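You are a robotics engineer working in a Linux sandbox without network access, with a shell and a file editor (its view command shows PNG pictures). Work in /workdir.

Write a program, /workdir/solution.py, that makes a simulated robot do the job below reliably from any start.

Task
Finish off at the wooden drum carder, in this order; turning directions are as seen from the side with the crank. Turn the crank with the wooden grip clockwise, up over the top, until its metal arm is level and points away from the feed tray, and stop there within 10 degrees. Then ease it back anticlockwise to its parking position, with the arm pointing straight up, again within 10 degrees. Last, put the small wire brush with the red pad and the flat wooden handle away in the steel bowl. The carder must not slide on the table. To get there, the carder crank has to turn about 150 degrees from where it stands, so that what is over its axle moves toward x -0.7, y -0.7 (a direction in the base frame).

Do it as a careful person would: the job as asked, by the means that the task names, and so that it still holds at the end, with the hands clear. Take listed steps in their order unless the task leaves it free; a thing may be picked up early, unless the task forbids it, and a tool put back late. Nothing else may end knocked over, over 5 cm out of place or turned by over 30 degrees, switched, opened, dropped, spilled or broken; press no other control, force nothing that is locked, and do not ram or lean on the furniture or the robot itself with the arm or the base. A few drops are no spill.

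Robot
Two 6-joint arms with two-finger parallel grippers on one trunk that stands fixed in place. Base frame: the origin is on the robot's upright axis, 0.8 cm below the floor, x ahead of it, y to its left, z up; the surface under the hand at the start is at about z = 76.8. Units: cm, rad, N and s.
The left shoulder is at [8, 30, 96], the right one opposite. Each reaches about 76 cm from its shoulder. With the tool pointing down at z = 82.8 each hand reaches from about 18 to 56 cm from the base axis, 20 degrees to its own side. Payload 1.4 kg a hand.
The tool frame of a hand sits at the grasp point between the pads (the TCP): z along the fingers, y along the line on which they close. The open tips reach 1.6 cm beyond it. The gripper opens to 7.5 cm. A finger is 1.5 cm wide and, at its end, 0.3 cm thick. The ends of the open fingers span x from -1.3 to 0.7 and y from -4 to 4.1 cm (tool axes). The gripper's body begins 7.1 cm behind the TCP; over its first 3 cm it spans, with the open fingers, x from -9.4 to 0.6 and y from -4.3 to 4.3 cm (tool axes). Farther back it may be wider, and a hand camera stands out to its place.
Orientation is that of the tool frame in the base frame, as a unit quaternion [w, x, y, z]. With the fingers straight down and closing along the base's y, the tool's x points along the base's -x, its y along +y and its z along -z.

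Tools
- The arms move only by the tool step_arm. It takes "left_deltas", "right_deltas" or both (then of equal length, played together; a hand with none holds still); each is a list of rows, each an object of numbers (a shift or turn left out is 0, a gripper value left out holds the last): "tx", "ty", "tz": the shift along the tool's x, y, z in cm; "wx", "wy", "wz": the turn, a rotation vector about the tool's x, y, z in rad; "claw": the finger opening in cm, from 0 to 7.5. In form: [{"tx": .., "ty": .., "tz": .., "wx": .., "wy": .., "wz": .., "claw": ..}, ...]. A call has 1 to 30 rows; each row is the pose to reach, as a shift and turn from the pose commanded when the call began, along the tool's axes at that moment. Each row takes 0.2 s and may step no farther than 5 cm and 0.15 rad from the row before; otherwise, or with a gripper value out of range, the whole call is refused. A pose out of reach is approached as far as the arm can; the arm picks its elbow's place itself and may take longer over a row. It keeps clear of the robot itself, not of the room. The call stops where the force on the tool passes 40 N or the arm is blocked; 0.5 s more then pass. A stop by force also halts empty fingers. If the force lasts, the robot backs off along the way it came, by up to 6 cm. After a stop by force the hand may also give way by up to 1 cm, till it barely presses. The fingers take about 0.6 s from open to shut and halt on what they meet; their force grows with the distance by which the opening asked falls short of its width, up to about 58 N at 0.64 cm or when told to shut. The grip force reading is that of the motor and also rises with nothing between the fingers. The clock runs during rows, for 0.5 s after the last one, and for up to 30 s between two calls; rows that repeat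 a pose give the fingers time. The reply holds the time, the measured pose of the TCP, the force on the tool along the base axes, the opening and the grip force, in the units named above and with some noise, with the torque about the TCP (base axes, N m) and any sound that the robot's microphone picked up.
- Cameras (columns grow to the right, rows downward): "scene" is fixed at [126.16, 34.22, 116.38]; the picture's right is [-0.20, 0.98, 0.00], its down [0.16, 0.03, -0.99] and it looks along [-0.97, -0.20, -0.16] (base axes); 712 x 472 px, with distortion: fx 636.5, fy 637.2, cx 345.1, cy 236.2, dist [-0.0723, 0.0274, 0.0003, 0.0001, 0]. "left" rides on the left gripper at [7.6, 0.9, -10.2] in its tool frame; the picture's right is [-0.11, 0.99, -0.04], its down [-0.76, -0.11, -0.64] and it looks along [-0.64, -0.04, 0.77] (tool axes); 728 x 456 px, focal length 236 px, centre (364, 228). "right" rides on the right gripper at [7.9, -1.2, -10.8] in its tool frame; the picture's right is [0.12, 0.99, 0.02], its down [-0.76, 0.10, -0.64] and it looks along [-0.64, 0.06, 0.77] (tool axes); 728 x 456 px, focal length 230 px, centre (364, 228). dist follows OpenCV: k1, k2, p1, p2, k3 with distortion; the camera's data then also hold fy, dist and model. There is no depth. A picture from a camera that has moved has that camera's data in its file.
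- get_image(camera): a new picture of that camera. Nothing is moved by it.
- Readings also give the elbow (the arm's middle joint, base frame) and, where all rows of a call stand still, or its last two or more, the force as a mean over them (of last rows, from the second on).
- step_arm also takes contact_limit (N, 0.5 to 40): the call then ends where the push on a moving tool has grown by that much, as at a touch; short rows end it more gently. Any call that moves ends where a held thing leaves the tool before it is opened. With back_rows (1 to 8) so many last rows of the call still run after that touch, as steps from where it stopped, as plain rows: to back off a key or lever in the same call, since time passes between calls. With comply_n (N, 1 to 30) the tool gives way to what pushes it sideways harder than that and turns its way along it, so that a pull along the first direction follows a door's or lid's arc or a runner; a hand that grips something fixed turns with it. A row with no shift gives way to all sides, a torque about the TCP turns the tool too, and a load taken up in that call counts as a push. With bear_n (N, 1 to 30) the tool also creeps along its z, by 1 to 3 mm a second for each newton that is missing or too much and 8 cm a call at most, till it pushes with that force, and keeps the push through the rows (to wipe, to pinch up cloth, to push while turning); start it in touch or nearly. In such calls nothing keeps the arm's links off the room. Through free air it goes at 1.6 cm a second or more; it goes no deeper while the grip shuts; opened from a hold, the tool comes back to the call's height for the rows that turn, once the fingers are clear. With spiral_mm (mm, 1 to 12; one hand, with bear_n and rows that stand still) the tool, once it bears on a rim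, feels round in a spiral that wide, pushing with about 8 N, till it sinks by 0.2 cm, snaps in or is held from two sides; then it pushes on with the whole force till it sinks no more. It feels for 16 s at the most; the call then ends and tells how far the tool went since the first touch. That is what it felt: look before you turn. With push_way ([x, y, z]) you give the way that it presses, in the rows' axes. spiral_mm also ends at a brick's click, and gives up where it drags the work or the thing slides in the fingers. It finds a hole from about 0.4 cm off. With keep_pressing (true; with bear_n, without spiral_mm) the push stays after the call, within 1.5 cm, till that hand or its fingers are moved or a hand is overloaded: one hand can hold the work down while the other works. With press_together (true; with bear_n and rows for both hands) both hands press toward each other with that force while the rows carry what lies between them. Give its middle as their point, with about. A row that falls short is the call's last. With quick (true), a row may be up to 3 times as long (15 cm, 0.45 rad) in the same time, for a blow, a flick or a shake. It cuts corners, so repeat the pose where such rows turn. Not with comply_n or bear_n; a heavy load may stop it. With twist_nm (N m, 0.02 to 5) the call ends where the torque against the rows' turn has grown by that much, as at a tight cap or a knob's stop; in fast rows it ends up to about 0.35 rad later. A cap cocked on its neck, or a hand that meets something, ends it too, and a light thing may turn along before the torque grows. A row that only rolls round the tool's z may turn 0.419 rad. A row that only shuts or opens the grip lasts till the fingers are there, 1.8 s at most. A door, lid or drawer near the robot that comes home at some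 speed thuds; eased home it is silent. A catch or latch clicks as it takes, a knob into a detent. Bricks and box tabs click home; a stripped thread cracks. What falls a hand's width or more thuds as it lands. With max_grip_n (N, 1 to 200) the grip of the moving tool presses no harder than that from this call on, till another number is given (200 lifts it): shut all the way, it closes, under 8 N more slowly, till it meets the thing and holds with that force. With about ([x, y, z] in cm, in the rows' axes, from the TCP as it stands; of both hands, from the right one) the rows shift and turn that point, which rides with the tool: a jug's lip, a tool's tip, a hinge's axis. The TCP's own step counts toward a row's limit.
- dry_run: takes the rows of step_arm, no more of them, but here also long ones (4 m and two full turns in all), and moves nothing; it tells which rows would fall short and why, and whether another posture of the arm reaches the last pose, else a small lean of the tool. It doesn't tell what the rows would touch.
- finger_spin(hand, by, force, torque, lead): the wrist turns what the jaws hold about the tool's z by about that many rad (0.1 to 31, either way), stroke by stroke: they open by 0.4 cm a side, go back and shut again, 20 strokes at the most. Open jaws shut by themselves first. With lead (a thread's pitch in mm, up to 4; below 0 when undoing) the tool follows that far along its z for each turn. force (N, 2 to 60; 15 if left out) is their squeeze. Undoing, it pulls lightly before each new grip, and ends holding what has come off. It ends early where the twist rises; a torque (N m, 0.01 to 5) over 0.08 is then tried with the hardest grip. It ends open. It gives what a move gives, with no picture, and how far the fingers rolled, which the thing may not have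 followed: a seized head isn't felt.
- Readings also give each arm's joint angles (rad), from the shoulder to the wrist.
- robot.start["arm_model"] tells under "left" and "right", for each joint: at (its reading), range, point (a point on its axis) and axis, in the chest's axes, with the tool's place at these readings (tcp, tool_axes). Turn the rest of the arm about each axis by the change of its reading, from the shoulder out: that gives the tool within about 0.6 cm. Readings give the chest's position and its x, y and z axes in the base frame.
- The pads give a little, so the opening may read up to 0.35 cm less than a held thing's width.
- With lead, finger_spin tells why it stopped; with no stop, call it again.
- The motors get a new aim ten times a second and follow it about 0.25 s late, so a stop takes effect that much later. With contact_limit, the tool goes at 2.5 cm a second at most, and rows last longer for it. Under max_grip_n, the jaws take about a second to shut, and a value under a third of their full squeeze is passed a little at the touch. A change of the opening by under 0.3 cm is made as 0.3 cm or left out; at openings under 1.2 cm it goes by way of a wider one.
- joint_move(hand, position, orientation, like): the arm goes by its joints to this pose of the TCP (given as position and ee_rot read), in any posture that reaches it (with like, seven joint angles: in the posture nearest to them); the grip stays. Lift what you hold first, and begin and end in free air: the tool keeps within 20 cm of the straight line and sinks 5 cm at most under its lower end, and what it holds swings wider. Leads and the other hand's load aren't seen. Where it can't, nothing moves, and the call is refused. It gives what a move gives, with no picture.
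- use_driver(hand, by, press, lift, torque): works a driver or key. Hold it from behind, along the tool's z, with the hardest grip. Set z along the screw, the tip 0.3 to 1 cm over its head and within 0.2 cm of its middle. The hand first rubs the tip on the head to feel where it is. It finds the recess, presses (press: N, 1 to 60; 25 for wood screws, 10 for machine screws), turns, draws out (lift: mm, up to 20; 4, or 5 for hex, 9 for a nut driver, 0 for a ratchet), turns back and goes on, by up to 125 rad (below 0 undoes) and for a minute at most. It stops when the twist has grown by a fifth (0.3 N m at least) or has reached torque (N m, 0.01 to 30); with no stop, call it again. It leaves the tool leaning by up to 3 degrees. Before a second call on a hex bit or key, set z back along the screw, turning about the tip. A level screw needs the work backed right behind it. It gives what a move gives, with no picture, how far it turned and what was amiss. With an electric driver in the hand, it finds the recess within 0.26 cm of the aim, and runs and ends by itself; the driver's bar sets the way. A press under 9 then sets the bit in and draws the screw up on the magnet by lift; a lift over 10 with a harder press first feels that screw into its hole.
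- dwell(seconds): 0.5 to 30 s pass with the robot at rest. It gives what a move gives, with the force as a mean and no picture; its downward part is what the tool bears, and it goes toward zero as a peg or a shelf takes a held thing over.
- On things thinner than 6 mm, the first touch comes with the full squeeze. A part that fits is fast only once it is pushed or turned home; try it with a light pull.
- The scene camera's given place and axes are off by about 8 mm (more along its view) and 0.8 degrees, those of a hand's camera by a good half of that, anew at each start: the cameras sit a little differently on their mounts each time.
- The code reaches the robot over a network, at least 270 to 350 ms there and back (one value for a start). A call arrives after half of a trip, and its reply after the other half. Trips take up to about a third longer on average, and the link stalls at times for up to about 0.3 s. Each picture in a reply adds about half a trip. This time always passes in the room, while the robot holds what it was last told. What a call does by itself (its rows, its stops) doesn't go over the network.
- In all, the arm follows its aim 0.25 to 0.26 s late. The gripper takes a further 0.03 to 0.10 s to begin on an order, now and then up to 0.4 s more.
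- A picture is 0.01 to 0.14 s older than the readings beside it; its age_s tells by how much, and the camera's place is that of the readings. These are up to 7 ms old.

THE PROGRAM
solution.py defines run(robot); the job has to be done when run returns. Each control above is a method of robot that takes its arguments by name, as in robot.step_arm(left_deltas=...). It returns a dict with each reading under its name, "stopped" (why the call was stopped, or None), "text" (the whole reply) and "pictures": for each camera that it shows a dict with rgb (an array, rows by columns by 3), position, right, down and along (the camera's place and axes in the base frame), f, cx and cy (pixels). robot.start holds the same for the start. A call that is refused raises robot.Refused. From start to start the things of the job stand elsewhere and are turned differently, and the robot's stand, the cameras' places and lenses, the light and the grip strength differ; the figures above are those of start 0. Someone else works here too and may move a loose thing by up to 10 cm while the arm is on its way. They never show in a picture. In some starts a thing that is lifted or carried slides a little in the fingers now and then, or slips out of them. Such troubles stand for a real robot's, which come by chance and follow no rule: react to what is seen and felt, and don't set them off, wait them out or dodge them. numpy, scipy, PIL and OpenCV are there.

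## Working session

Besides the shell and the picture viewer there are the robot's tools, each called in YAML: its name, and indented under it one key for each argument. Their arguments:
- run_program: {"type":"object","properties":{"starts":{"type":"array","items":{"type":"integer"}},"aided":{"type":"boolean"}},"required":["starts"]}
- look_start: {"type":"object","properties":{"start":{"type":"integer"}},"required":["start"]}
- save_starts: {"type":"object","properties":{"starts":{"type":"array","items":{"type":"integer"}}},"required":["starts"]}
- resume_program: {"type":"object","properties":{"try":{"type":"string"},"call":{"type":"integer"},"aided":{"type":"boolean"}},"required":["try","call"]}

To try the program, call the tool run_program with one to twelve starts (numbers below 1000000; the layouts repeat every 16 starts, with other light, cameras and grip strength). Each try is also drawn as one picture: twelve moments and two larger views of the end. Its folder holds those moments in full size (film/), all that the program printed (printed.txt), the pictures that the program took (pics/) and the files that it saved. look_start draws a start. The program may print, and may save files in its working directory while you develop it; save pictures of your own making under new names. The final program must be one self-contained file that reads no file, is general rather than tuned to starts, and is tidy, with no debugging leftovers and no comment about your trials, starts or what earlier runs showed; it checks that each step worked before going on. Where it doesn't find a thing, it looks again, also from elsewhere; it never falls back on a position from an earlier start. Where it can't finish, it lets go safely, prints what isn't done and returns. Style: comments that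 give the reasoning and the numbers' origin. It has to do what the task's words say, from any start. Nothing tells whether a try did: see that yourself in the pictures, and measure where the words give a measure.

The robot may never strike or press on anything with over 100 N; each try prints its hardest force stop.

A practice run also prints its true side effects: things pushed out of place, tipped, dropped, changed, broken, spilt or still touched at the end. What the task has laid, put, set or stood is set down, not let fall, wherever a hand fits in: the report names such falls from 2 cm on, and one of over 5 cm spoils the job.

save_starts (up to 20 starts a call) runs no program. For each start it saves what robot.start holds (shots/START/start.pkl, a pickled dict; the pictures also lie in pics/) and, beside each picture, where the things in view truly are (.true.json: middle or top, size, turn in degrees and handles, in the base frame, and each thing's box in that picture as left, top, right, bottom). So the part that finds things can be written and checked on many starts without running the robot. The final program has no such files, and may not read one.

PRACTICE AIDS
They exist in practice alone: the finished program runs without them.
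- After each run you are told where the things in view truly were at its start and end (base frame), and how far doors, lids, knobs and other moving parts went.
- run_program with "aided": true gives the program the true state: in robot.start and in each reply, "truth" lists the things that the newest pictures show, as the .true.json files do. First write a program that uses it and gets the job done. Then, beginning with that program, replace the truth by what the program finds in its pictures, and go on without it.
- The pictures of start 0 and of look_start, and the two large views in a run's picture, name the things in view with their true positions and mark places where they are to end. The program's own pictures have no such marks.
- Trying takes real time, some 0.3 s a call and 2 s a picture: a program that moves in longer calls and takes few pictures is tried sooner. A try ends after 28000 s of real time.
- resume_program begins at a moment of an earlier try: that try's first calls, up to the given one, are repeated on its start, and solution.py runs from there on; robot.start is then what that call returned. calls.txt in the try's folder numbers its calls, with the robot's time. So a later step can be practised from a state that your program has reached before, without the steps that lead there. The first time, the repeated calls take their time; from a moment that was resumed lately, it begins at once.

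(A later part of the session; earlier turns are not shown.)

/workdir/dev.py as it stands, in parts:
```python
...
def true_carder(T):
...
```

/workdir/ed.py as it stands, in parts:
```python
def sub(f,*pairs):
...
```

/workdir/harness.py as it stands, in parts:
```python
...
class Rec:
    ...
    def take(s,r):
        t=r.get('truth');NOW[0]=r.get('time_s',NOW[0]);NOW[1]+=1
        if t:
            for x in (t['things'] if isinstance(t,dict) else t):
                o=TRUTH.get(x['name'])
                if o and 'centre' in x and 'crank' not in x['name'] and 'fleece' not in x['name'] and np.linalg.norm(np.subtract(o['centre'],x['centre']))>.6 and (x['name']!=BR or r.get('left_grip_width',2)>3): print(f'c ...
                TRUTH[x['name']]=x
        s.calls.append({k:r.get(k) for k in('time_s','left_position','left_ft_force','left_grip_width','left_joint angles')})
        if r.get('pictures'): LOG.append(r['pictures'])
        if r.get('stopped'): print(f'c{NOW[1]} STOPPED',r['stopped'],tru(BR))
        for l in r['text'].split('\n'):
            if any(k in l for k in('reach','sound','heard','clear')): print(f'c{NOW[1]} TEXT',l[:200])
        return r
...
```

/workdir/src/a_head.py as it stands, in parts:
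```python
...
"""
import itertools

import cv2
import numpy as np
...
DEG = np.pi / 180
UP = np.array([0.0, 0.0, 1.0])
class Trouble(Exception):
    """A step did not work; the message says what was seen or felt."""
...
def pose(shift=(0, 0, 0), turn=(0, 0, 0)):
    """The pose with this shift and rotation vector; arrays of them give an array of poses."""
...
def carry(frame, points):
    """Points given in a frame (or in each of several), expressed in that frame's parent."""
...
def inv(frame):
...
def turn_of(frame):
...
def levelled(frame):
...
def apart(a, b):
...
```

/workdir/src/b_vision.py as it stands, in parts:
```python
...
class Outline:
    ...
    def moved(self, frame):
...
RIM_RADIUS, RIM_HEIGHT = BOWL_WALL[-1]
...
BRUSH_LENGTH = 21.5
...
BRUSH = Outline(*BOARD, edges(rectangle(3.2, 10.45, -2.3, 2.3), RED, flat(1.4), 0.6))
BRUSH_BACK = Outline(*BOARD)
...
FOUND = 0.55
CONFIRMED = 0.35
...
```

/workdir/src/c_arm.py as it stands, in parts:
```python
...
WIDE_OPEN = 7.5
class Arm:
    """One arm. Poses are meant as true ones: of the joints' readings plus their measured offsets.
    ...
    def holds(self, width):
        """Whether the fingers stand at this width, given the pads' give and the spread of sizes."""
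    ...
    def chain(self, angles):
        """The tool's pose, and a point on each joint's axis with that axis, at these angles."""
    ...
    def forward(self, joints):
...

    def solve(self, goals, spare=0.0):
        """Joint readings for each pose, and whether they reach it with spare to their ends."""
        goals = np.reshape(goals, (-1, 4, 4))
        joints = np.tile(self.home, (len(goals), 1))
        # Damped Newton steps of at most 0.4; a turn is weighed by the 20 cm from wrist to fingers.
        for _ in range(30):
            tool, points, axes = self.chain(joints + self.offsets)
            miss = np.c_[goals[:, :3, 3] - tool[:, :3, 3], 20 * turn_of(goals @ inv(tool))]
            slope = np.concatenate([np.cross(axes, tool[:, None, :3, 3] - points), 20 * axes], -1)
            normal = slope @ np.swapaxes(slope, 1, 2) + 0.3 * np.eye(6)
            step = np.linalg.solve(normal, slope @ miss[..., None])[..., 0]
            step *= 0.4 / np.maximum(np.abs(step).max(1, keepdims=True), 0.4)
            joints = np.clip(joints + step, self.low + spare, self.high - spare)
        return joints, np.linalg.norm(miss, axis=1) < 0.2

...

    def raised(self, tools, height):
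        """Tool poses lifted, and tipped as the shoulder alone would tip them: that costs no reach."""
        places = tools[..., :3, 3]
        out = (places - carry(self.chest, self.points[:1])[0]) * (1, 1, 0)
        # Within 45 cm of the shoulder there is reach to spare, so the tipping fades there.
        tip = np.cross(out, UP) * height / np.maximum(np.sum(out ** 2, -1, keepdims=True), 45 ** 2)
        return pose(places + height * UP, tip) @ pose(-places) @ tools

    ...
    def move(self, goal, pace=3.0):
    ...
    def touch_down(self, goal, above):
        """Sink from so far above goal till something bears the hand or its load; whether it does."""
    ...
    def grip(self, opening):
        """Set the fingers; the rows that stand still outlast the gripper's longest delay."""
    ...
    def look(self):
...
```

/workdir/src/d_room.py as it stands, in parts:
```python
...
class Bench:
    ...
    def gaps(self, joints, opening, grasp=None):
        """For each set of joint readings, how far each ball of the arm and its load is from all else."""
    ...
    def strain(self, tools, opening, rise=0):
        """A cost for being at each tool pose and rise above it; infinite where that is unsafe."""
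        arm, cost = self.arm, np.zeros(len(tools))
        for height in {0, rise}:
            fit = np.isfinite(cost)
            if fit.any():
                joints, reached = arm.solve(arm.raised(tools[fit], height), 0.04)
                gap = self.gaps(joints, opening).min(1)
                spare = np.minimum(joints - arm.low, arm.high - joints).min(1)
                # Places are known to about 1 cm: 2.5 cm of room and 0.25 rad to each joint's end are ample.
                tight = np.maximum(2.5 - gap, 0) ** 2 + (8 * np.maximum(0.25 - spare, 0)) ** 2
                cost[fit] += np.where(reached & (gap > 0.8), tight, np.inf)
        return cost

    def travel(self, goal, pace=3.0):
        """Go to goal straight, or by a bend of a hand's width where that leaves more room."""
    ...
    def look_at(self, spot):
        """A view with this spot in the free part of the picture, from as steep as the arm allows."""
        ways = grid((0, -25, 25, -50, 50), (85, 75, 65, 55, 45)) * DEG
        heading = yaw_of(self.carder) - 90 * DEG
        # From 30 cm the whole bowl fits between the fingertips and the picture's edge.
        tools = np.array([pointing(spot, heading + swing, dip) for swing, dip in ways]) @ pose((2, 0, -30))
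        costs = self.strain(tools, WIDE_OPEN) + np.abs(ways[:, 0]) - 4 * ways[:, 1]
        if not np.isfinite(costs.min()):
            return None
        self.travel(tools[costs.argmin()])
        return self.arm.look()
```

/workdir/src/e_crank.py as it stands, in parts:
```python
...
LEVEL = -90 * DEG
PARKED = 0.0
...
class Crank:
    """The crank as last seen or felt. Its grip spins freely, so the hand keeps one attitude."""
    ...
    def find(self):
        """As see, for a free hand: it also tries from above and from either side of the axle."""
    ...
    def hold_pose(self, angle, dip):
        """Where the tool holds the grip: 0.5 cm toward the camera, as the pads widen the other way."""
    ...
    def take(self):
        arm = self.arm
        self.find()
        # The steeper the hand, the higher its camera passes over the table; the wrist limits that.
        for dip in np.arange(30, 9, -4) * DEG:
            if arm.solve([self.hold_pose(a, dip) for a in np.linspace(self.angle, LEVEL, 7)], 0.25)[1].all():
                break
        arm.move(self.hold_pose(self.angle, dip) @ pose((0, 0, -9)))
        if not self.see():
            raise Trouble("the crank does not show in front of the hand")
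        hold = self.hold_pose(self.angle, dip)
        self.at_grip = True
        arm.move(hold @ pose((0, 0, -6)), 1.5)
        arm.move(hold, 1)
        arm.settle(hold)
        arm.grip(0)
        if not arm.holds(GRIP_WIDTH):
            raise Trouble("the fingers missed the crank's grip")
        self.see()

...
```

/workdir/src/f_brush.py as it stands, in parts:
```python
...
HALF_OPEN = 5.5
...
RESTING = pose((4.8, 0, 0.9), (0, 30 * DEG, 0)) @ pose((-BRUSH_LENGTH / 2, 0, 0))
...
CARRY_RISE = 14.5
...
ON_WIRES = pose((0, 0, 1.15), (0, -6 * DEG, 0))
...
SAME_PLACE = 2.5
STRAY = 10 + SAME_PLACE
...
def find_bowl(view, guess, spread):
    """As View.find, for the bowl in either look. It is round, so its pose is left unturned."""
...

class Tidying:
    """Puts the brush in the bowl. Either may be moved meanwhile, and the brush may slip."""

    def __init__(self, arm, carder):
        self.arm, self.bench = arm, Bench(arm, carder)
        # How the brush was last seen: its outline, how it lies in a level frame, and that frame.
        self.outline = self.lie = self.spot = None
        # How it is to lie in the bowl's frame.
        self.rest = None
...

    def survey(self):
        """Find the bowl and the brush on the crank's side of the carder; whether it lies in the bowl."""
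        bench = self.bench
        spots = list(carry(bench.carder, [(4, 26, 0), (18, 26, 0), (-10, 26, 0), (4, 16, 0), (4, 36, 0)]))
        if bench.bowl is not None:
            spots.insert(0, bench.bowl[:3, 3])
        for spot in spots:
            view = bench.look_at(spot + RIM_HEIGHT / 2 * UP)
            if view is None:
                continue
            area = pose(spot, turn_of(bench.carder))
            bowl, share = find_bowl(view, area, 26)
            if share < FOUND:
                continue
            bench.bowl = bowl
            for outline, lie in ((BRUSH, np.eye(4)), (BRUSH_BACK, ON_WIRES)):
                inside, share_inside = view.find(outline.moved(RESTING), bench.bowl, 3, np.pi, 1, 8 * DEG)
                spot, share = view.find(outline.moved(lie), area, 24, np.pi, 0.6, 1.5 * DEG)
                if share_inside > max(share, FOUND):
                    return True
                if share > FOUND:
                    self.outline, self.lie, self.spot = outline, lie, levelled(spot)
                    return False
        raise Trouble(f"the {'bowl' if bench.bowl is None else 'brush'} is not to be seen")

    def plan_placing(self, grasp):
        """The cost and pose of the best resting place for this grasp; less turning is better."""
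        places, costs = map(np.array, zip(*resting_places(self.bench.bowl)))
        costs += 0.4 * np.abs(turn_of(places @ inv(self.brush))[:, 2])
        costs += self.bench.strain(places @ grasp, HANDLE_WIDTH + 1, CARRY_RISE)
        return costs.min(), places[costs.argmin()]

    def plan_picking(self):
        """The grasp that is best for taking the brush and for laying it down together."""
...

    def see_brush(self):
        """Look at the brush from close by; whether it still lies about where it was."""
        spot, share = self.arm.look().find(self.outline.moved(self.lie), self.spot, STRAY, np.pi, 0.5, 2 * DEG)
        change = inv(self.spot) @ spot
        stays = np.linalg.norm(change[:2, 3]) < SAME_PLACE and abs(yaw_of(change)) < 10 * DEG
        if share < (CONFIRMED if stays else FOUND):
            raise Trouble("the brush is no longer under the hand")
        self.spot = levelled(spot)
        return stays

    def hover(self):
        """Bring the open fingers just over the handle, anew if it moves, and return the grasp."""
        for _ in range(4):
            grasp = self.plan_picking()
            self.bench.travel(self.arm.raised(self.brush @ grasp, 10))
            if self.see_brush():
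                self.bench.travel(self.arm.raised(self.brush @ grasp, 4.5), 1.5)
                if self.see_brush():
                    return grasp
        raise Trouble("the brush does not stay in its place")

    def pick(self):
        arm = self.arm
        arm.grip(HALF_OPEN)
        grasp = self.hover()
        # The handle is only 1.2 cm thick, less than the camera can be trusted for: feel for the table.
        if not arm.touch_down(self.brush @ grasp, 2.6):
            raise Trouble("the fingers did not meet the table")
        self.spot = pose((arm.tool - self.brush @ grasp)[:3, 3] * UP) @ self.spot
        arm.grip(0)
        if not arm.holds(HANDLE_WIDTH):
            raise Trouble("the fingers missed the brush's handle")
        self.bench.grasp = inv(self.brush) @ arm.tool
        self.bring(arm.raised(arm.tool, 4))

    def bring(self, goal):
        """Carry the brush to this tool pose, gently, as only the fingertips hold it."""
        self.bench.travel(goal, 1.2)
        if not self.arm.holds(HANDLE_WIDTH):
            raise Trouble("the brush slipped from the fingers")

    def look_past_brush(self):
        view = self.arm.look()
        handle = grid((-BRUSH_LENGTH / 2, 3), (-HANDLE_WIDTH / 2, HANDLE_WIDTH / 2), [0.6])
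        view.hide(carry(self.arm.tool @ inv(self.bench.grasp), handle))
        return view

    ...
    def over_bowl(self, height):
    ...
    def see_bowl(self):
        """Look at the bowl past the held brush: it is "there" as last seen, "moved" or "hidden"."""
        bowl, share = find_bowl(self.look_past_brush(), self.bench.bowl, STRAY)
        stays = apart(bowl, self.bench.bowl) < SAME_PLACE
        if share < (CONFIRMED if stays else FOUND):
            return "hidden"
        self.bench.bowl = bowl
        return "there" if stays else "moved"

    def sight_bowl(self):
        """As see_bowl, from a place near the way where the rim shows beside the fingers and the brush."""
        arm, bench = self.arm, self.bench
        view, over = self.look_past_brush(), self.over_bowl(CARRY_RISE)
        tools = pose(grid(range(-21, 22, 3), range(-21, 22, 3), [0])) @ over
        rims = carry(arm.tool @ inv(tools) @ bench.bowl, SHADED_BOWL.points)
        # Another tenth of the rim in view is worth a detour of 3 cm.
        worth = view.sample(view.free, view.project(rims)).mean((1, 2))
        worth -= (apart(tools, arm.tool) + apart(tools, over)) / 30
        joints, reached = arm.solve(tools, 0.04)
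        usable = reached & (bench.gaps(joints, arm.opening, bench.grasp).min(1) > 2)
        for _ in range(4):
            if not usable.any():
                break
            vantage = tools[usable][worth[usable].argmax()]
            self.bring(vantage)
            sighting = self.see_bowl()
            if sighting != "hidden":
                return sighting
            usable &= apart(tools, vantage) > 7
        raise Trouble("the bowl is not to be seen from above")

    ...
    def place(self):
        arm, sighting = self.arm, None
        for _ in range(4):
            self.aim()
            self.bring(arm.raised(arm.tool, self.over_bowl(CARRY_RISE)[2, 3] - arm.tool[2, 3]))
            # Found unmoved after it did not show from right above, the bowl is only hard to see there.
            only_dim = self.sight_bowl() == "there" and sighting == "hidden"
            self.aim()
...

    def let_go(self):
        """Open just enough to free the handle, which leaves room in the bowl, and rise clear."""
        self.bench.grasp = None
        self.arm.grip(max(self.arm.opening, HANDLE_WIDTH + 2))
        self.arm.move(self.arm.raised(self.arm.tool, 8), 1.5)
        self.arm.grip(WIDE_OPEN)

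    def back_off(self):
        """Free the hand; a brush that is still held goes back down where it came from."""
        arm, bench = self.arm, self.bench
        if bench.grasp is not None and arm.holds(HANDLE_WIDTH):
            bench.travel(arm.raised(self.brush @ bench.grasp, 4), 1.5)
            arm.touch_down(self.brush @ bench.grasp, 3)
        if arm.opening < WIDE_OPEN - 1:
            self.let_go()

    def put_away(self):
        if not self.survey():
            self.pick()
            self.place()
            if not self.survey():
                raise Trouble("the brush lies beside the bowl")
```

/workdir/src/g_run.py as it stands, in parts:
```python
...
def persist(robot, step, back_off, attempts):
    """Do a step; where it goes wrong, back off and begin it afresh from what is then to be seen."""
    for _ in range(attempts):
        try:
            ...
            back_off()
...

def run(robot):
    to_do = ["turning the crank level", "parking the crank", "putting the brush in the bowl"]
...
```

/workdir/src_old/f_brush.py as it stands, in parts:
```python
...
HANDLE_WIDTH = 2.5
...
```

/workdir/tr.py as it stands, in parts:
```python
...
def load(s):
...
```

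run_program:
  starts: [11,22,23,24,25,26,31,32]
  aided: true

```text
start 11: the program ran to its end; ended at 166 s after 87 calls; force stops 0; side effects: none; picture: runs/009_start11/film.png
truly, at the start (base frame, cm): carder crank middle [64.7, 2.0, 90.0], turned to -100.0 degrees (shut 0.0, open 360.0); wire flick brush middle [39.8, 9.1, 76.6], turned -125.0 degrees; steel mixing bowl middle [53.6, 27.5, 79.9], turned -138.0 degrees; doffer pin middle [40.9, -33.1, 76.1], turned -43.0 degrees; white packing brush middle [55.3, -26.9, 78.0], turned -37.0 degrees; wooden crank grip middle [63.5, 9.6, 93.0], turned to -0.0 degrees (shut 0.0, open 360.0); flat screwdriver middle [23.8, -58.8, 76.8], turned -10.0 degrees; carding drum middle [74.4, -8.4, 88.7], turned to -100.0 degrees (shut 0.0, open 360.0)
truly, at the end (base frame, cm): carder crank middle [63.3, 0.2, 91.3], turned to -38.4 degrees (shut 0.0, open 360.0); wire flick brush middle [55.4, 31.8, 83.1], turned -105.0 degrees; steel mixing bowl middle [53.7, 27.3, 79.9], turned -136.0 degrees; flat screwdriver middle [23.8, -58.8, 76.8], turned -10.0 degrees; doffer pin middle [40.9, -33.1, 76.1], turned -43.0 degrees; wooden crank grip middle [58.8, 3.6, 97.2], turned to -63.7 degrees (shut 0.0, open 360.0); sponge middle [8.5, -77.6, 90.6]; white packing brush middle [55.3, -26.9, 78.0], turned -37.0 degrees
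truly, parts that move: carder crank turns from 0 (shut) to 360 (open) degrees: -100 at the start, -100 to 51.1 on the way, -38.4 at the end; wooden crank grip turns from 0 (shut) to 360 (open) degrees: -0 at the start, -151.8 to -0 on the way, -63.7 at the end; carding drum turns from 0 (shut) to 360 (open) degrees: -100 at the start, -100 to 51.1 on the way, -38.4 at the end; small carding roller turns from 0 (shut) to 360 (open) degrees: 26.8 at the start, -13.7 to 26.8 on the way, 10.3 at the end; kitchen scale tare button slides from 0 (shut) to 2 (open) mm: -0 at the start, -0 to -0 on the way, -0 at the end

start 22: the program ran to its end; ended at 177 s after 99 calls; force stops 0; side effects: none; picture: runs/009_start22/film.png
truly, at the start (base frame, cm): carder crank middle [62.9, -10.4, 90.6], turned to -100.0 degrees (shut 0.0, open 360.0); wire flick brush middle [39.7, 0.9, 77.1], turned -133.0 degrees; steel mixing bowl middle [56.3, 17.3, 80.5], turned -150.0 degrees; white packing brush middle [47.2, -37.9, 78.6], turned -85.0 degrees; doffer pin middle [28.3, -43.4, 76.6], turned -73.0 degrees; carding drum middle [70.6, -22.4, 89.3], turned to -100.0 degrees (shut 0.0, open 360.0); wooden crank grip middle [63.1, -2.8, 93.5], turned to -0.0 degrees (shut 0.0, open 360.0); flat screwdriver middle [11.7, -52.7, 77.3], turned -38.0 degrees
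truly, at the end (base frame, cm): carder crank middle [61.2, -11.9, 91.9], turned to -38.5 degrees (shut 0.0, open 360.0); wire flick brush middle [58.7, 21.1, 83.5], turned -122.0 degrees; steel mixing bowl middle [56.2, 17.2, 80.5], turned -148.0 degrees; doffer pin middle [28.3, -43.4, 76.6], turned -73.0 degrees; flat screwdriver middle [11.7, -52.7, 77.3], turned -38.0 degrees; white packing brush middle [47.2, -37.9, 78.6], turned -85.0 degrees; wooden crank grip middle [57.4, -7.7, 97.8], turned to -63.0 degrees (shut 0.0, open 360.0); kitchen scale tare button middle [28.6, -83.2, 77.7], slid to -0.0 (shut 0.0, open 0.2)
truly, parts that move: carder crank turns from 0 (shut) to 360 (open) degrees: -100 at the start, -100 to 49.3 on the way, -38.5 at the end; carding drum turns from 0 (shut) to 360 (open) degrees: -100 at the start, -100 to 49.3 on the way, -38.5 at the end; wooden crank grip turns from 0 (shut) to 360 (open) degrees: -0 at the start, -149.4 to -0 on the way, -63 at the end; kitchen scale tare button slides from 0 (shut) to 2 (open) mm: -0 at the start, -0 to -0 on the way, -0 at the end; small carding roller turns from 0 (shut) to 360 (open) degrees: 26.8 at the start, -13.2 to 26.8 on the way, 10.3 at the end

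start 23: the program ran to its end; ended at 168 s after 95 calls; force stops 0; side effects: none; picture: runs/009_start23/film.png
truly, at the start (base frame, cm): carder crank middle [65.7, -13.6, 90.5], turned to -100.0 degrees (shut 0.0, open 360.0); wire flick brush middle [41.3, 0.5, 77.0], turned -131.0 degrees; steel mixing bowl middle [60.5, 13.7, 80.4], turned -130.0 degrees; doffer pin middle [28.4, -49.1, 76.6], turned -111.0 degrees; white packing brush middle [50.8, -39.0, 78.4], turned -39.0 degrees; carding drum middle [73.0, -25.8, 89.2], turned to -100.0 degrees (shut 0.0, open 360.0); wooden crank grip middle [66.1, -6.0, 93.4], turned to -0.0 degrees (shut 0.0, open 360.0); flat screwdriver middle [12.8, -56.1, 77.1], turned -119.0 degrees
truly, at the end (base frame, cm): carder crank middle [64.0, -15.0, 91.8], turned to -40.2 degrees (shut 0.0, open 360.0); wire flick brush middle [62.9, 17.2, 83.4], turned -124.0 degrees; steel mixing bowl middle [60.4, 13.3, 80.4], turned -124.0 degrees; doffer pin middle [28.4, -49.1, 76.6], turned -111.0 degrees; flat screwdriver middle [12.8, -56.1, 77.1], turned -119.0 degrees; white packing brush middle [50.8, -39.0, 78.4], turned -39.0 degrees; wooden crank grip middle [60.4, -10.6, 97.7], turned to -62.1 degrees (shut 0.0, open 360.0)
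truly, parts that move: carder crank turns from 0 (shut) to 360 (open) degrees: -100 at the start, -101.1 to 48.1 on the way, -40.2 at the end; carding drum turns from 0 (shut) to 360 (open) degrees: -100 at the start, -101.1 to 48.1 on the way, -40.2 at the end; wooden crank grip turns from 0 (shut) to 360 (open) degrees: -0 at the start, -148.6 to 0.3 on the way, -62.1 at the end; small carding roller turns from 0 (shut) to 360 (open) degrees: 26.8 at the start, -12.9 to 27.1 on the way, 10.8 at the end

start 24: the program ran to its end; ended at 164 s after 91 calls; force stops 0; side effects: none; picture: runs/009_start24/film.png
truly, at the start (base frame, cm): carder crank middle [58.2, -26.5, 90.5], turned to -100.0 degrees (shut 0.0, open 360.0); wire flick brush middle [34.4, -14.0, 77.1], turned -136.0 degrees; steel mixing bowl middle [51.6, 1.0, 80.4], turned -149.0 degrees; wooden crank grip middle [58.6, -18.8, 93.5], turned to -0.0 degrees (shut 0.0, open 360.0); carding drum middle [65.5, -38.7, 89.2], turned to -100.0 degrees (shut 0.0, open 360.0); white packing brush middle [42.8, -52.4, 78.5], turned -42.0 degrees; doffer pin middle [20.7, -57.2, 76.7], turned -55.0 degrees; drum carder middle [76.8, -30.6, 87.5], turned -141.0 degrees; idler pulley middle [66.9, -55.5, 89.2], turned to 95.9 degrees (shut 0.0, open 360.0); small carding roller middle [80.0, -32.1, 90.3], turned to 26.8 degrees (shut 0.0, open 360.0)
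truly, at the end (base frame, cm): carder crank middle [56.4, -27.9, 91.8], turned to -39.2 degrees (shut 0.0, open 360.0); wire flick brush middle [55.1, 4.2, 83.5], turned -137.0 degrees; steel mixing bowl middle [51.7, 1.0, 80.4], turned -149.0 degrees; doffer pin middle [20.7, -57.2, 76.7], turned -55.0 degrees; white packing brush middle [42.8, -52.4, 78.5], turned -42.0 degrees; wooden crank grip middle [52.8, -23.6, 97.7], turned to -62.1 degrees (shut 0.0, open 360.0); flat screwdriver middle [4.9, -72.4, 77.3], turned -87.0 degrees; carding drum middle [65.4, -38.7, 89.3], turned to -39.2 degrees (shut 0.0, open 360.0)
truly, parts that move: carder crank turns from 0 (shut) to 360 (open) degrees: -100 at the start, -100 to 49.9 on the way, -39.2 at the end; wooden crank grip turns from 0 (shut) to 360 (open) degrees: -0 at the start, -149.8 to -0 on the way, -62.1 at the end; carding drum turns from 0 (shut) to 360 (open) degrees: -100 at the start, -100 to 49.9 on the way, -39.2 at the end; idler pulley turns from 0 (shut) to 360 (open) degrees: 95.9 at the start, -47.9 to 95.9 on the way, 37.6 at the end; small carding roller turns from 0 (shut) to 360 (open) degrees: 26.8 at the start, -13.4 to 26.8 on the way, 10.5 at the end

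start 25: the program ran to its end; ended at 181 s after 98 calls; force stops 0; side effects: none; picture: runs/009_start25/film.png
truly, at the start (base frame, cm): carder crank middle [63.9, -8.7, 91.5], turned to -100.0 degrees (shut 0.0, open 360.0); wire flick brush middle [39.4, -0.2, 78.0], turned -121.0 degrees; steel mixing bowl middle [54.8, 16.5, 81.4], turned -121.0 degrees; doffer pin middle [34.5, -45.0, 77.5], turned -32.0 degrees; white packing brush middle [52.0, -36.5, 79.5], turned -38.0 degrees; carding drum middle [73.0, -19.6, 90.2], turned to -100.0 degrees (shut 0.0, open 360.0); flat screwdriver middle [19.7, -57.2, 78.3], turned -17.0 degrees; wooden crank grip middle [63.0, -1.1, 94.4], turned to -0.0 degrees (shut 0.0, open 360.0)
truly, at the end (base frame, cm): carder crank middle [62.4, -10.4, 92.8], turned to -39.5 degrees (shut 0.0, open 360.0); wire flick brush middle [57.1, 20.4, 84.5], turned -118.0 degrees; steel mixing bowl middle [54.8, 16.4, 81.4], turned -120.0 degrees; doffer pin middle [34.5, -45.0, 77.5], turned -32.0 degrees; flat screwdriver middle [19.7, -57.2, 78.3], turned -17.0 degrees; wooden crank grip middle [58.1, -6.7, 98.7], turned to -62.3 degrees (shut 0.0, open 360.0); white packing brush middle [52.0, -36.5, 79.5], turned -38.0 degrees
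truly, parts that move: carder crank turns from 0 (shut) to 360 (open) degrees: -100 at the start, -100 to 50.3 on the way, -39.5 at the end; carding drum turns from 0 (shut) to 360 (open) degrees: -100 at the start, -100 to 50.3 on the way, -39.5 at the end; wooden crank grip turns from 0 (shut) to 360 (open) degrees: -0 at the start, -150.4 to -0 on the way, -62.3 at the end; small carding roller turns from 0 (shut) to 360 (open) degrees: 26.8 at the start, -13.5 to 26.8 on the way, 10.6 at the end

start 26: the program ran to its end; ended at 174 s after 99 calls; force stops 0; side effects: none; picture: runs/009_start26/film.png
truly, at the start (base frame, cm): carder crank middle [60.7, -13.1, 90.6], turned to -100.0 degrees (shut 0.0, open 360.0); wire flick brush middle [35.8, -4.8, 77.2], turned -128.0 degrees; steel mixing bowl middle [51.2, 11.8, 80.5], turned -148.0 degrees; white packing brush middle [50.9, -42.4, 78.6], turned -19.0 degrees; doffer pin middle [41.1, -57.4, 76.8], turned -1.0 degrees; carding drum middle [70.1, -23.8, 89.3], turned to -100.0 degrees (shut 0.0, open 360.0); wooden crank grip middle [59.7, -5.5, 93.6], turned to -0.0 degrees (shut 0.0, open 360.0); drum carder middle [79.8, -13.8, 87.6], turned -130.0 degrees
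truly, at the end (base frame, cm): carder crank middle [59.3, -14.9, 91.9], turned to -38.1 degrees (shut 0.0, open 360.0); wire flick brush middle [53.5, 15.8, 83.6], turned -121.0 degrees; steel mixing bowl middle [51.1, 11.8, 80.5], turned -147.0 degrees; doffer pin middle [41.1, -57.4, 76.8], turned -1.0 degrees; flat screwdriver middle [16.8, -73.4, 77.3], turned -80.0 degrees; wooden crank grip middle [54.8, -11.3, 97.9], turned to -63.9 degrees (shut 0.0, open 360.0); white packing brush middle [50.9, -42.4, 78.6], turned -19.0 degrees
truly, parts that move: carder crank turns from 0 (shut) to 360 (open) degrees: -100 at the start, -100 to 49.2 on the way, -38.1 at the end; carding drum turns from 0 (shut) to 360 (open) degrees: -100 at the start, -100 to 49.2 on the way, -38.1 at the end; wooden crank grip turns from 0 (shut) to 360 (open) degrees: -0 at the start, -149.8 to -0 on the way, -63.9 at the end; small carding roller turns from 0 (shut) to 360 (open) degrees: 26.8 at the start, -13.2 to 26.8 on the way, 10.2 at the end

start 31: the program ran to its end; ended at 158 s after 86 calls; force stops 0; side effects: none; picture: runs/009_start31/film.png
truly, at the start (base frame, cm): carder crank middle [67.5, -5.0, 90.8], turned to -100.0 degrees (shut 0.0, open 360.0); wire flick brush middle [42.3, 3.6, 77.4], turned -122.0 degrees; steel mixing bowl middle [58.9, 19.4, 80.7], turned -126.0 degrees; doffer pin middle [38.7, -40.0, 77.0], turned -21.0 degrees; white packing brush middle [55.0, -33.2, 78.8], turned -42.0 degrees; flat screwdriver middle [21.2, -55.0, 77.7], turned -91.0 degrees; wooden crank grip middle [66.7, 2.6, 93.8], turned to -0.0 degrees (shut 0.0, open 360.0); carding drum middle [76.6, -15.9, 89.5], turned to -100.0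 degrees (shut 0.0, open 360.0)
truly, at the end (base frame, cm): carder crank middle [66.0, -6.7, 92.1], turned to -39.3 degrees (shut 0.0, open 360.0); wire flick brush middle [61.6, 22.8, 83.8], turned -122.0 degrees; steel mixing bowl middle [59.2, 18.9, 80.7], turned -117.0 degrees; flat screwdriver middle [21.2, -55.0, 77.7], turned -91.0 degrees; doffer pin middle [38.7, -40.0, 77.0], turned -21.0 degrees; wooden crank grip middle [61.7, -2.9, 98.1], turned to -63.8 degrees (shut 0.0, open 360.0); sponge middle [7.1, -81.4, 91.5]; white packing brush middle [55.0, -33.2, 78.8], turned -42.0 degrees
truly, parts that move: carder crank turns from 0 (shut) to 360 (open) degrees: -100 at the start, -100.9 to 48.8 on the way, -39.3 at the end; wooden crank grip turns from 0 (shut) to 360 (open) degrees: -0 at the start, -150.7 to -0 on the way, -63.8 at the end; carding drum turns from 0 (shut) to 360 (open) degrees: -100 at the start, -100.9 to 48.8 on the way, -39.3 at the end; small carding roller turns from 0 (shut) to 360 (open) degrees: 26.8 at the start, -13.1 to 27.1 on the way, 10.5 at the end

start 32: the program ran to its end; ended at 146 s after 78 calls; force stops 0; side effects: flick brush is still touched; picture: runs/009_start32/film.png
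truly, at the start (base frame, cm): carder crank middle [66.7, -0.7, 91.6], turned to -100.0 degrees (shut 0.0, open 360.0); wire flick brush middle [42.2, 8.6, 78.1], turned -148.0 degrees; steel mixing bowl middle [58.2, 26.3, 81.5], turned -148.0 degrees; doffer pin middle [33.0, -39.5, 77.7], turned 10.0 degrees; white packing brush middle [55.0, -29.8, 79.6], turned -60.0 degrees; flat screwdriver middle [26.7, -55.5, 78.4], turned 4.0 degrees; wooden crank grip middle [66.0, 6.9, 94.5], turned to -0.0 degrees (shut 0.0, open 360.0); carding drum middle [75.6, -11.8, 90.3], turned to -100.0 degrees (shut 0.0, open 360.0)
truly, at the end (base frame, cm): carder crank middle [65.1, -2.4, 92.9], turned to -38.3 degrees (shut 0.0, open 360.0); wire flick brush middle [61.6, 28.2, 87.6], turned -150.0 degrees; steel mixing bowl middle [58.2, 26.3, 81.5], turned -148.0 degrees; doffer pin middle [33.0, -39.5, 77.7], turned 10.0 degrees; flat screwdriver middle [26.7, -55.5, 78.4], turned 4.0 degrees; wooden crank grip middle [60.9, 1.4, 98.8], turned to -64.9 degrees (shut 0.0, open 360.0); drum carder middle [85.7, -2.2, 88.6], turned -133.0 degrees; rust and gold wool fleece middle [94.6, 8.9, 87.0], its own corners [[96.4, 24.7, 87.0], [79.2, 5.9, 86.7], [92.8, -6.7, 86.9], [110.1, 12.1, 87.0]], 100% lying open; sponge middle [5.0, -76.0, 92.2]; white packing brush middle [55.0, -29.8, 79.6], turned -60.0 degrees; small carding roller middle [89.0, -3.3, 91.4], turned to 10.3 degrees (shut 0.0, open 360.0); carding drum middle [75.6, -11.8, 90.4], turned to -38.3 degrees (shut 0.0, open 360.0)
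truly, parts that move: carder crank turns from 0 (shut) to 360 (open) degrees: -100 at the start, -100 to 49.3 on the way, -38.3 at the end; wooden crank grip turns from 0 (shut) to 360 (open) degrees: -0 at the start, -150.3 to -0 on the way, -64.9 at the end; carding drum turns from 0 (shut) to 360 (open) degrees: -100 at the start, -100 to 49.3 on the way, -38.3 at the end; small carding roller turns from 0 (shut) to 360 (open) degrees: 26.8 at the start, -13.2 to 26.8 on the way, 10.3 at the end
```

```bash
cd /workdir && python3 su.py 009
```

```text
009_start11 first_sight 90 | find_90 86 | see 87 85 68 73 72 69 76 | bowl survey 91 81 | brush survey 87 89 | brush 84 81 | bowl 86 69 74 74
   crank .50/.29(+.0) .59/.22(-1.5) .59/.29(-.8) .55/.29(-3.4) .55/.27(-3.4) .61/.22(-.4) .63/.23(-.9) piv -0 -0 0 -1 4 4 touch T1. T1.78  [ 0. -0. -0.32 -2.62 0.22 -2.14]
009_start22 first_sight 90 | find_89 89 | see 88 85 72 75 75 74 85 | bowl survey 80 84 | brush survey 89 87 | brush 83 83 | bowl 85 56 47 78
   crank .60/.27(-1.0) .64/.26(-.5) .64/.34(-1.5) .63/.36(-.7) .63/.36(-1.2) .66/.23(-.3) .66/.27(+.0) piv 0 0 0 -1 -1 2 touch T-0.78 T0.41  [ 0. -0.07 0.26 2.11 1.2 1.96]
      c95 MOVED brush [58.5, 20.1, 84.4] [58.7, 21.1, 83.5]
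009_start23 first_sight 89 | find_90 86 | see 86 83 75 78 77 65 71 | bowl survey 86 75 | brush survey 89 81 | brush 89 84 | bowl 71 29 62 81
   crank .50/.25(+.0) .61/.26(+.0) .56/.28(-.1) .58/.26(-1.9) .58/.27(-1.9) .58/.21(-.7) .63/.22(+.3) piv 0 -8 -2 -2 -2 -1 touch T0.6 T0.53  [ 0. -0.08 -0.1 -2.87 -0.21 0.57]
009_start24 first_sight 90 | find_90 85 | see 84 75 72 75 76 61 76 | bowl survey 89 76 | brush survey 89 84 | brush 83 78 | bowl 84 35 76 76
   crank .56/.29(+1.0) .57/.23(+1.0) .57/.26(-2.5) .61/.24(-1.1) .62/.26(-1.1) .65/.26(-1.3) .56/.25(-1.2) piv 5 5 1 2 1 0 touch T1.03 T1.37  [-0. 0.46 0.22 0.84 -0.17 0.96]
009_start25 first_sight 91 | find_90 84 | see 85 89 77 78 78 77 85 | bowl survey 84 81 | brush survey 89 89 | brush 84 86 | bowl 87 71 73 78
   crank .51/.26(+.0) .64/.25(-1.0) .62/.36(-1.4) .64/.34(-1.2) .64/.34(-1.2) .66/.24(-.2) .68/.25(-.5) piv 0 -1 -1 -0 -1 -0 touch T-0.14 T0.64  [-0. 0.05 -0.11 -1.6 0.05 -1.44]
009_start26 first_sight 89 | find_88 87 | see 87 84 82 79 78 69 82 | bowl survey 77 77 | brush survey 89 78 | brush 86 74 85 85 | bowl 72 29 36 78
   crank .52/.27(+.5) .60/.23(-1.0) .62/.29(-.4) .61/.31(-1.8) .61/.31(-1.8) .64/.22(-.2) .63/.21(-.6) piv 1 0 -1 -0 0 0 touch T-0.4 T1.12  [-0. -0.01 0.16 2.12 0.51 1.47]
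      c52 MOVED brush [35.8, -4.8, 77.2] [33.9, -0.4, 77.2]
      c54 MOVED brush [33.1, 1.4, 77.2] [32.6, 2.6, 77.2]
      c95 MOVED brush [53.0, 15.1, 84.3] [53.5, 15.8, 83.6]
009_start31 first_sight 90 | find_90 89 | see 88 84 79 78 77 76 83 | bowl survey 74 74 | brush survey 86 71 | brush 86 82 | bowl 86 70 70 74
   crank .50/.29(+1.0) .60/.22(+.0) .62/.31(+.1) .62/.32(-1.2) .61/.31(-1.2) .63/.23(-.8) .64/.23(-.8) piv 4 4 2 1 1 1 touch T1.07 T1.69  [-0. 0.11 -0.34 -4.04 -0.28 0.73]
      c82 MOVED brush [62.8, 22.9, 84.1] [61.6, 22.8, 83.8]
009_start32 first_sight 88 | find_89 86 | see 87 84 80 78 77 78 85 | bowl survey 91 | brush survey 89 | brush 84 81 | bowl 70 58 79 79
   crank .51/.29(+.5) .64/.24(-.5) .65/.33(-.9) .63/.37(-1.7) .63/.37(-1.7) .65/.25(-.1) .65/.24(-.3) piv -1 -0 -1 1 1 -0 touch T0.71  [ 0. 0.19 0.36 4.26 -0.53 -0.9 ]
      Backing off: the left hand does not reach [63. 29. 88.].
      Not done: putting the brush in the bowl (there is no clear way to [41. 8. 83.]).
```

```bash
cd /workdir && sh p.sh 009_start32 | grep -E 'plan_p|aim'; python3 - <<'E'
import pickle
C=pickle.load(open(f'runs/009_start32/calls.pkl','rb'))
for c in C[-4:]:
    if c['time_s']: print(c['time_s'],c['left_position'],c['left_ft_force'],c['left_joint angles'])
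from ed import sub
sub('src/a_head.py',"import itertools\n","import itertools\nfrom contextlib import suppress\n")
sub('src/c_arm.py',("    def solve(","    def raised("),'''    def solve(self, goals, lever=20):
        """Joint readings for each pose, and whether they reach it.

        A turn is weighed as the shift of a lever: as a rule the 20 cm from the wrist to the fingers.
        """
        goals = np.reshape(goals, (-1, 4, 4))
        joints = np.tile(self.home, (len(goals), 1))
        # Damped Newton steps of at most 0.4.
        for _ in range(30):
            tool, points, axes = self.chain(joints + self.offsets)
            miss = np.c_[goals[:, :3, 3] - tool[:, :3, 3], lever * turn_of(goals @ inv(tool))][..., None]
            slope = np.concatenate([np.cross(axes, tool[:, None, :3, 3] - points), lever * axes], -1)
            # A joint that is pulled against its end drops out, so that the others make up for it.
            slope[np.where((slope @ miss)[..., 0] > 0, joints >= self.high, joints <= self.low)] = 0
            step = np.linalg.solve(slope @ np.swapaxes(slope, 1, 2) + 0.3 * np.eye(6), slope @ miss)[..., 0]
            step *= 0.4 / np.maximum(np.abs(step).max(1, keepdims=True), 0.4)
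            joints = np.clip(joints + step, self.low, self.high)
        return joints, np.linalg.norm(miss, axis=(1, 2)) < 0.2

    def spare(self, joints):
        """The least travel left to any joint. The elbow's counts half: near straight it adds no reach."""
        return np.min(np.minimum(joints - self.low, self.high - joints) * (1, 1, 0.5, 1, 1, 1), -1)

    def reach(self, goal):
        """Joint readings for one pose; at the edge of the arm's reach the tool may lean by 10 degrees."""
        joints, reached = self.solve(goal)
        if not reached[0]:
            joints, _ = self.solve(goal, lever=8)
        miss = inv(goal) @ self.forward(joints[0])
        if np.linalg.norm(miss[:3, 3]) > 1.5 or np.linalg.norm(turn_of(miss)) > 10 * DEG:
            raise Trouble(f"the {self.side} hand does not reach {goal[:3, 3].round()}")
        return joints[0]

''')
sub('src/d_room.py',("                joints, reached = arm.solve(arm.raised","        return cost"),'''                joints, reached = arm.solve(arm.raised(tools[fit], height))
                gap, spare = self.gaps(joints, opening).min(1), arm.spare(joints)
                # Places are known to about 1 cm: 2.5 cm of room and 0.25 rad of travel are ample.
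                tight = np.maximum(2.5 - gap, 0) ** 2 + (10 * np.maximum(0.25 - spare, 0)) ** 2
                cost[fit] += np.where(reached & (gap > 0.8) & (spare > 0.04), tight, np.inf)
''',
"""            return None
        self.travel(tools""","""            raise Trouble(f"there is no place to see {spot.round()} from")
        self.travel(tools""")
sub('src/e_crank.py',"""            if arm.solve([self.hold_pose(a, dip) for a in np.linspace(self.angle, LEVEL, 7)], 0.25)[1].all():
""","""            joints, _ = arm.solve([self.hold_pose(angle, dip) for angle in (self.angle, PARKED, LEVEL / 2, LEVEL)])
            if arm.spare(joints).min() > 0.25:
""")
sub('src/f_brush.py',("    def survey(self):","    def plan_placing("),'''    def search(self, centre):
        """Find the bowl and the brush about this point of the table; whether it lies in the bowl."""
        bench = self.bench
        view = bench.look_at(centre + RIM_HEIGHT / 2 * UP)
        area = pose(centre, turn_of(bench.carder))
        bowl, share = find_bowl(view, area, 26)
        if share > FOUND:
            bench.bowl = bowl
        elif bench.bowl is None:
            raise Trouble("the bowl is not to be seen")
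        for outline, lie in ((BRUSH, np.eye(4)), (BRUSH_BACK, ON_WIRES)):
            _, share_inside = view.find(outline.moved(RESTING), bench.bowl, 3, np.pi, 1, 8 * DEG)
            spot, share = view.find(outline.moved(lie), area, 24, np.pi, 0.6, 1.5 * DEG)
            if share_inside > max(share, FOUND):
                return True
            if share > FOUND:
                self.outline, self.lie, self.spot = outline, lie, levelled(spot)
                return False
        raise Trouble("the brush is not to be seen")

    def survey(self, likely=None):
        """As search: first at a likely place, then all over the table on the crank's side."""
        centres = list(carry(self.bench.carder, [(4, 26, 0), (18, 26, 0), (-10, 26, 0), (4, 14, 0), (4, 36, 0)]))
        if likely is not None:
            centres.insert(0, likely[:3, 3])
        for centre in centres[:-1]:
            with suppress(Trouble):
                return self.search(centre)
        return self.search(centres[-1])

''',
("    def see_brush(self):","    def bring("),'''    def see_brush(self):
        """Look at the brush from close by, and return the verdict."""
        spot, share = self.arm.look().find(self.outline.moved(self.lie), self.spot, STRAY, np.pi, 0.5, 2 * DEG)
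        ends = carry(np.array([self.spot, spot]), [(BRUSH_LENGTH / 2, 0, 0), (-BRUSH_LENGTH / 2, 0, 0)])
        sighting = verdict(np.linalg.norm((ends[1] - ends[0])[:, :2], axis=1).max(), share)
        if sighting != "hidden":
            self.spot = levelled(spot)
        return sighting

    def hover(self):
        """Bring the open fingers just over the handle, anew if it moves, and return the grasp."""
        for _ in range(5):
            grasp = self.plan_picking()
            self.bench.travel(self.arm.raised(self.brush @ grasp, 10))
            sighting = self.see_brush()
            if sighting == "hidden":
                raise Trouble("the brush is no longer under the hand")
            if sighting == "there":
                self.bench.travel(self.arm.raised(self.brush @ grasp, 4.5), 1.5)
                if self.see_brush() != "moved":
                    return grasp
        raise Trouble("the brush does not stay in its place")

    def pick(self):
        arm = self.arm
        arm.grip(HALF_OPEN)
        grasp = self.hover()
        # The handle is only 1.2 cm thick, less than the camera can be trusted for: feel for the table.
        if not arm.touch_down(self.brush @ grasp, 2.6):
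            raise Trouble("the fingers did not meet the table")
        if self.see_brush() == "moved":
            raise Trouble("the brush has been moved from between the fingers")
        arm.grip(0)
        if not arm.holds(HANDLE_WIDTH):
            raise Trouble("the fingers missed the brush's handle")
        # The pads centre the handle and square it, so only the place along it can differ from the plan.
        self.bench.grasp = pose(((inv(self.brush) @ arm.tool - grasp)[0, 3], 0, 0)) @ grasp
        self.bring(arm.raised(arm.tool, 4))

''',
("        \"\"\"Look at the bowl past the held brush","    def sight_bowl("),'''        """Look at the bowl past the held brush, and return the verdict."""
        bowl, share = find_bowl(self.look_past_brush(), self.bench.bowl, STRAY)
        sighting = verdict(apart(bowl, self.bench.bowl), share)
        if sighting != "hidden":
            self.bench.bowl = bowl
        return sighting

''',
"arm.solve(tools, 0.04)\n        usable = reached & (","arm.solve(tools)\n        usable = reached & (arm.spare(joints) > 0.04) & (",
"""class Tidying:""",'''def verdict(shift, share):
    """What a fit this far from a thing's last place tells: it is "there", "moved" or "hidden"."""
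    if shift < SAME_PLACE:
        return "there" if share > CONFIRMED else "hidden"
    return "moved" if share > FOUND else "hidden"


class Tidying:''',
"""            self.bring(arm.raised(arm.tool, self.over_bowl(CARRY_RISE)[2, 3] - arm.tool[2, 3]))
""","""            self.bring(self.aloft(arm.tool))
""",
"""    def look_past_brush(""",'''    def aloft(self, tool):
        """This tool pose, raised to the height at which the brush is carried."""
        return self.arm.raised(tool, self.bench.bowl[2, 3] + RIM_HEIGHT + CARRY_RISE - tool[2, 3])

    def look_past_brush(''',
("    def let_go(self):","    def put_away("),'''    def let_go(self):
        """Open just enough to free the handle, which leaves room in the bowl, and rise clear."""
        self.bench.grasp = None
        self.arm.grip(min(self.arm.opening + 2, WIDE_OPEN))
        self.arm.move(self.aloft(self.arm.tool), 2)
        self.arm.grip(WIDE_OPEN)

    def back_off(self):
        """Free the hand. A held brush is set down where it came from or, failing that, where it is."""
        arm, grasp = self.arm, self.bench.grasp
        if grasp is not None and arm.holds(HANDLE_WIDTH):
            source = self.brush @ grasp
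            with suppress(Trouble):
                for goal in (self.aloft(arm.tool), self.aloft(source), arm.raised(source, 4)):
                    self.bring(goal)
            height = arm.tool[2, 3] - source[2, 3]
            with suppress(Trouble):
                if arm.holds(HANDLE_WIDTH):
                    arm.touch_down(pose(-height * UP) @ arm.tool, height)
        if not arm.holds(WIDE_OPEN):
            self.let_go()

''',
"            if not self.survey():\n                raise","            if not self.survey(self.bench.bowl):\n                raise")
sub('src/g_run.py',("    for _ in range(attempts):","def run("),'''    reason = None
    for _ in range(attempts):
        try:
            if reason:
                back_off()
            return step()
        except (Trouble, robot.Refused) as trouble:
            reason = str(trouble)
            print(f"Backing off: {reason}.")
    back_off()
    raise Trouble(reason)


''')
E
sh mk.sh; export OMP_NUM_THREADS=1; python3 t9.py | sed -n '1p;3p;8p;9p;16p'
cat > t10.py <<'E'
from dev import *
class R:
    def __init__(s,st): s.start=st
st,T=load(0);arm=Arm(R(st),'left');print(arm.low,arm.high)
rng=np.random.default_rng(0)
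q=rng.uniform(np.maximum(arm.low,[-1.2,0,.4,-1.5,.3,-2]),np.minimum(arm.high,[1,1.6,2.4,1.6,2.8,2]),(2000,6));G=arm.forward(q)
j,r=arm.solve(G);print('ik ok',r.mean(),r[arm.spare(q)>.1].mean())
g=arm.forward(np.array([.35,1.25,.5,1.25,2.3,-1.6]))
for d in range(7):
    gg=pose((d*.94,d*.3,0))@g
    try: j=arm.reach(gg);m=inv(gg)@arm.forward(j);print(d,j,np.linalg.norm(m[:3,3]).round(2),(np.linalg.norm(turn_of(m))/DEG).round(1))
    except Trouble as t: print(d,t)
for s in range(16):
    st,T=load(s);c=Crank(arm,true_carder(T))
    print(s,[round(float(arm.spare(arm.solve([c.hold_pose(a,d*DEG) for a in (60*DEG,0.,LEVEL/2,LEVEL)])[0]).min()),2) for d in (30,22,14,10)],end='; ')
E
python3 t10.py
```

```text
c52 plan_picking [-0.4 -0 1.7][-0 -8 180]
c68 aim [3.9 2.3 6.3][-150 30 0] grasp [-0.6 0.1 1.6][1 -8 180]
c72 aim [3.9 2.3 6.3][-150 30 0] grasp [-0.6 0.1 1.6][1 -8 180]
142.0 [64.18, 28.81, 96.21] [-5.3, 0.3, -0.4] [0.044, 0.948, 0.0, 0.588, 1.011, 1.789, 0.56]
145.7 [64.41, 28.91, 89.94] [-10.1, 0.3, -1.8] [0.038, 1.155, 0.0, 0.4, 1.107, 1.78, 0.557]
0 x-0 y360 l-8 c0 0.1>-150,10 1.0 | x-0 y360 l-8 c0 0.1>-150,10 1.0 | x-3 y180 l0 c0 0.0>105,0 1.3 | x-3 y180 l-8 c0 0.0>105,0 1.8 | overlap | x-2 y360 l0 c0 0.0>-120,10 1.8 | x-2 y0 l0 c8 0.0>-120,10 1.6
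2 x-3 y180 l0 c-8 0.2>-120,0 1.5 | x-3 y180 l0 c-8 0.2>-120,0 1.5 | x-3 y181 l-8 c-8 0.4>-120,0 3.0 | x-3 y180 l0 c0 0.1>-120,10 1.5 | x-3 y180 l0 c-8 0.0>-120,0 1.8 | x-3 y179 l10 c-8 0.0>-105,20 4.1 | x-3 y180 l0 c-24 3.4>-120,-10 2.0
7 x-3 y180 l0 c0 1.7>-120,10 1.3 | x-3 y180 l0 c-8 0.5>-120,0 2.1 | x-3 y180 l0 c0 0.0>-120,10 1.3 | x-3 y180 l0 c-8 0.4>-120,0 2.0 | overlap | x-3 y180 l0 c0 0.0>-105,10 1.3 | x-3 y180 l10 c0 0.0>-105,20 3.8
8 x-3 y180 l0 c-8 2.1>-135,0 0.9 | x-3 y180 l0 c-8 2.1>-135,0 0.9 | x-3 y180 l0 c-8 0.1>-135,0 0.9 | x-3 y182 l-8 c-16 2.4>-135,-10 2.7 | overlap | x-3 y180 l0 c-8 0.0>-135,-10 1.0 | overlap
15 x-3 y180 l-8 c0 0.0>-120,0 1.2 | x-3 y180 l-8 c0 0.0>-120,0 1.5 | x-3 y180 l0 c0 0.0>-105,10 1.2 | overlap | x-3 y180 l-8 c0 0.8>-120,0 1.8 | x-3 y179 l10 c-8 0.2>-105,10 3.1 | x-3 y179 l10 c-8 0.0>-90,20 3.9
[-2.58 -1.54  0.4  -1.54  0.03 -2.06] [3.02 2.06 3.05 1.54 3.11 2.06]
ik ok 0.949 0.9680530440024111
0 [ 0.35  1.25  0.5   1.25  2.3  -1.6 ] 0.0 0.0
1 the left hand does not reach [63. 25. 89.]
2 [ 0.33  1.29  0.4   1.25  2.3  -1.66] 0.65 1.6
3 the left hand does not reach [65. 26. 89.]
4 the left hand does not reach [66. 26. 89.]
5 the left hand does not reach [67. 26. 89.]
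6 the left hand does not reach [68. 27. 89.]
0 [0.37, 0.48, 0.55, 0.58]; 1 [0.39, 0.5, 0.57, 0.6]; 2 [0.0, 0.23, 0.34, 0.38]; 3 [0.48, 0.58, 0.65, 0.63]; 4 [0.33, 0.45, 0.53, 0.56]; 5 [0.3, 0.43, 0.51, 0.54]; 6 [0.34, 0.45, 0.52, 0.55]; 7 [0.04, 0.25, 0.36, 0.39]; 8 [0.0, 0.19, 0.33, 0.37]; 9 [0.39, 0.49, 0.57, 0.59]; 10 [0.4, 0.51, 0.59, 0.62]; 11 [0.53, 0.57, 0.52, 0.51]; 12 [0.33, 0.44, 0.52, 0.54]; 13 [0.45, 0.55, 0.63, 0.64]; 14 [0.23, 0.37, 0.47, 0.5]; 15 [0.3, 0.42, 0.5, 0.53]; 
```

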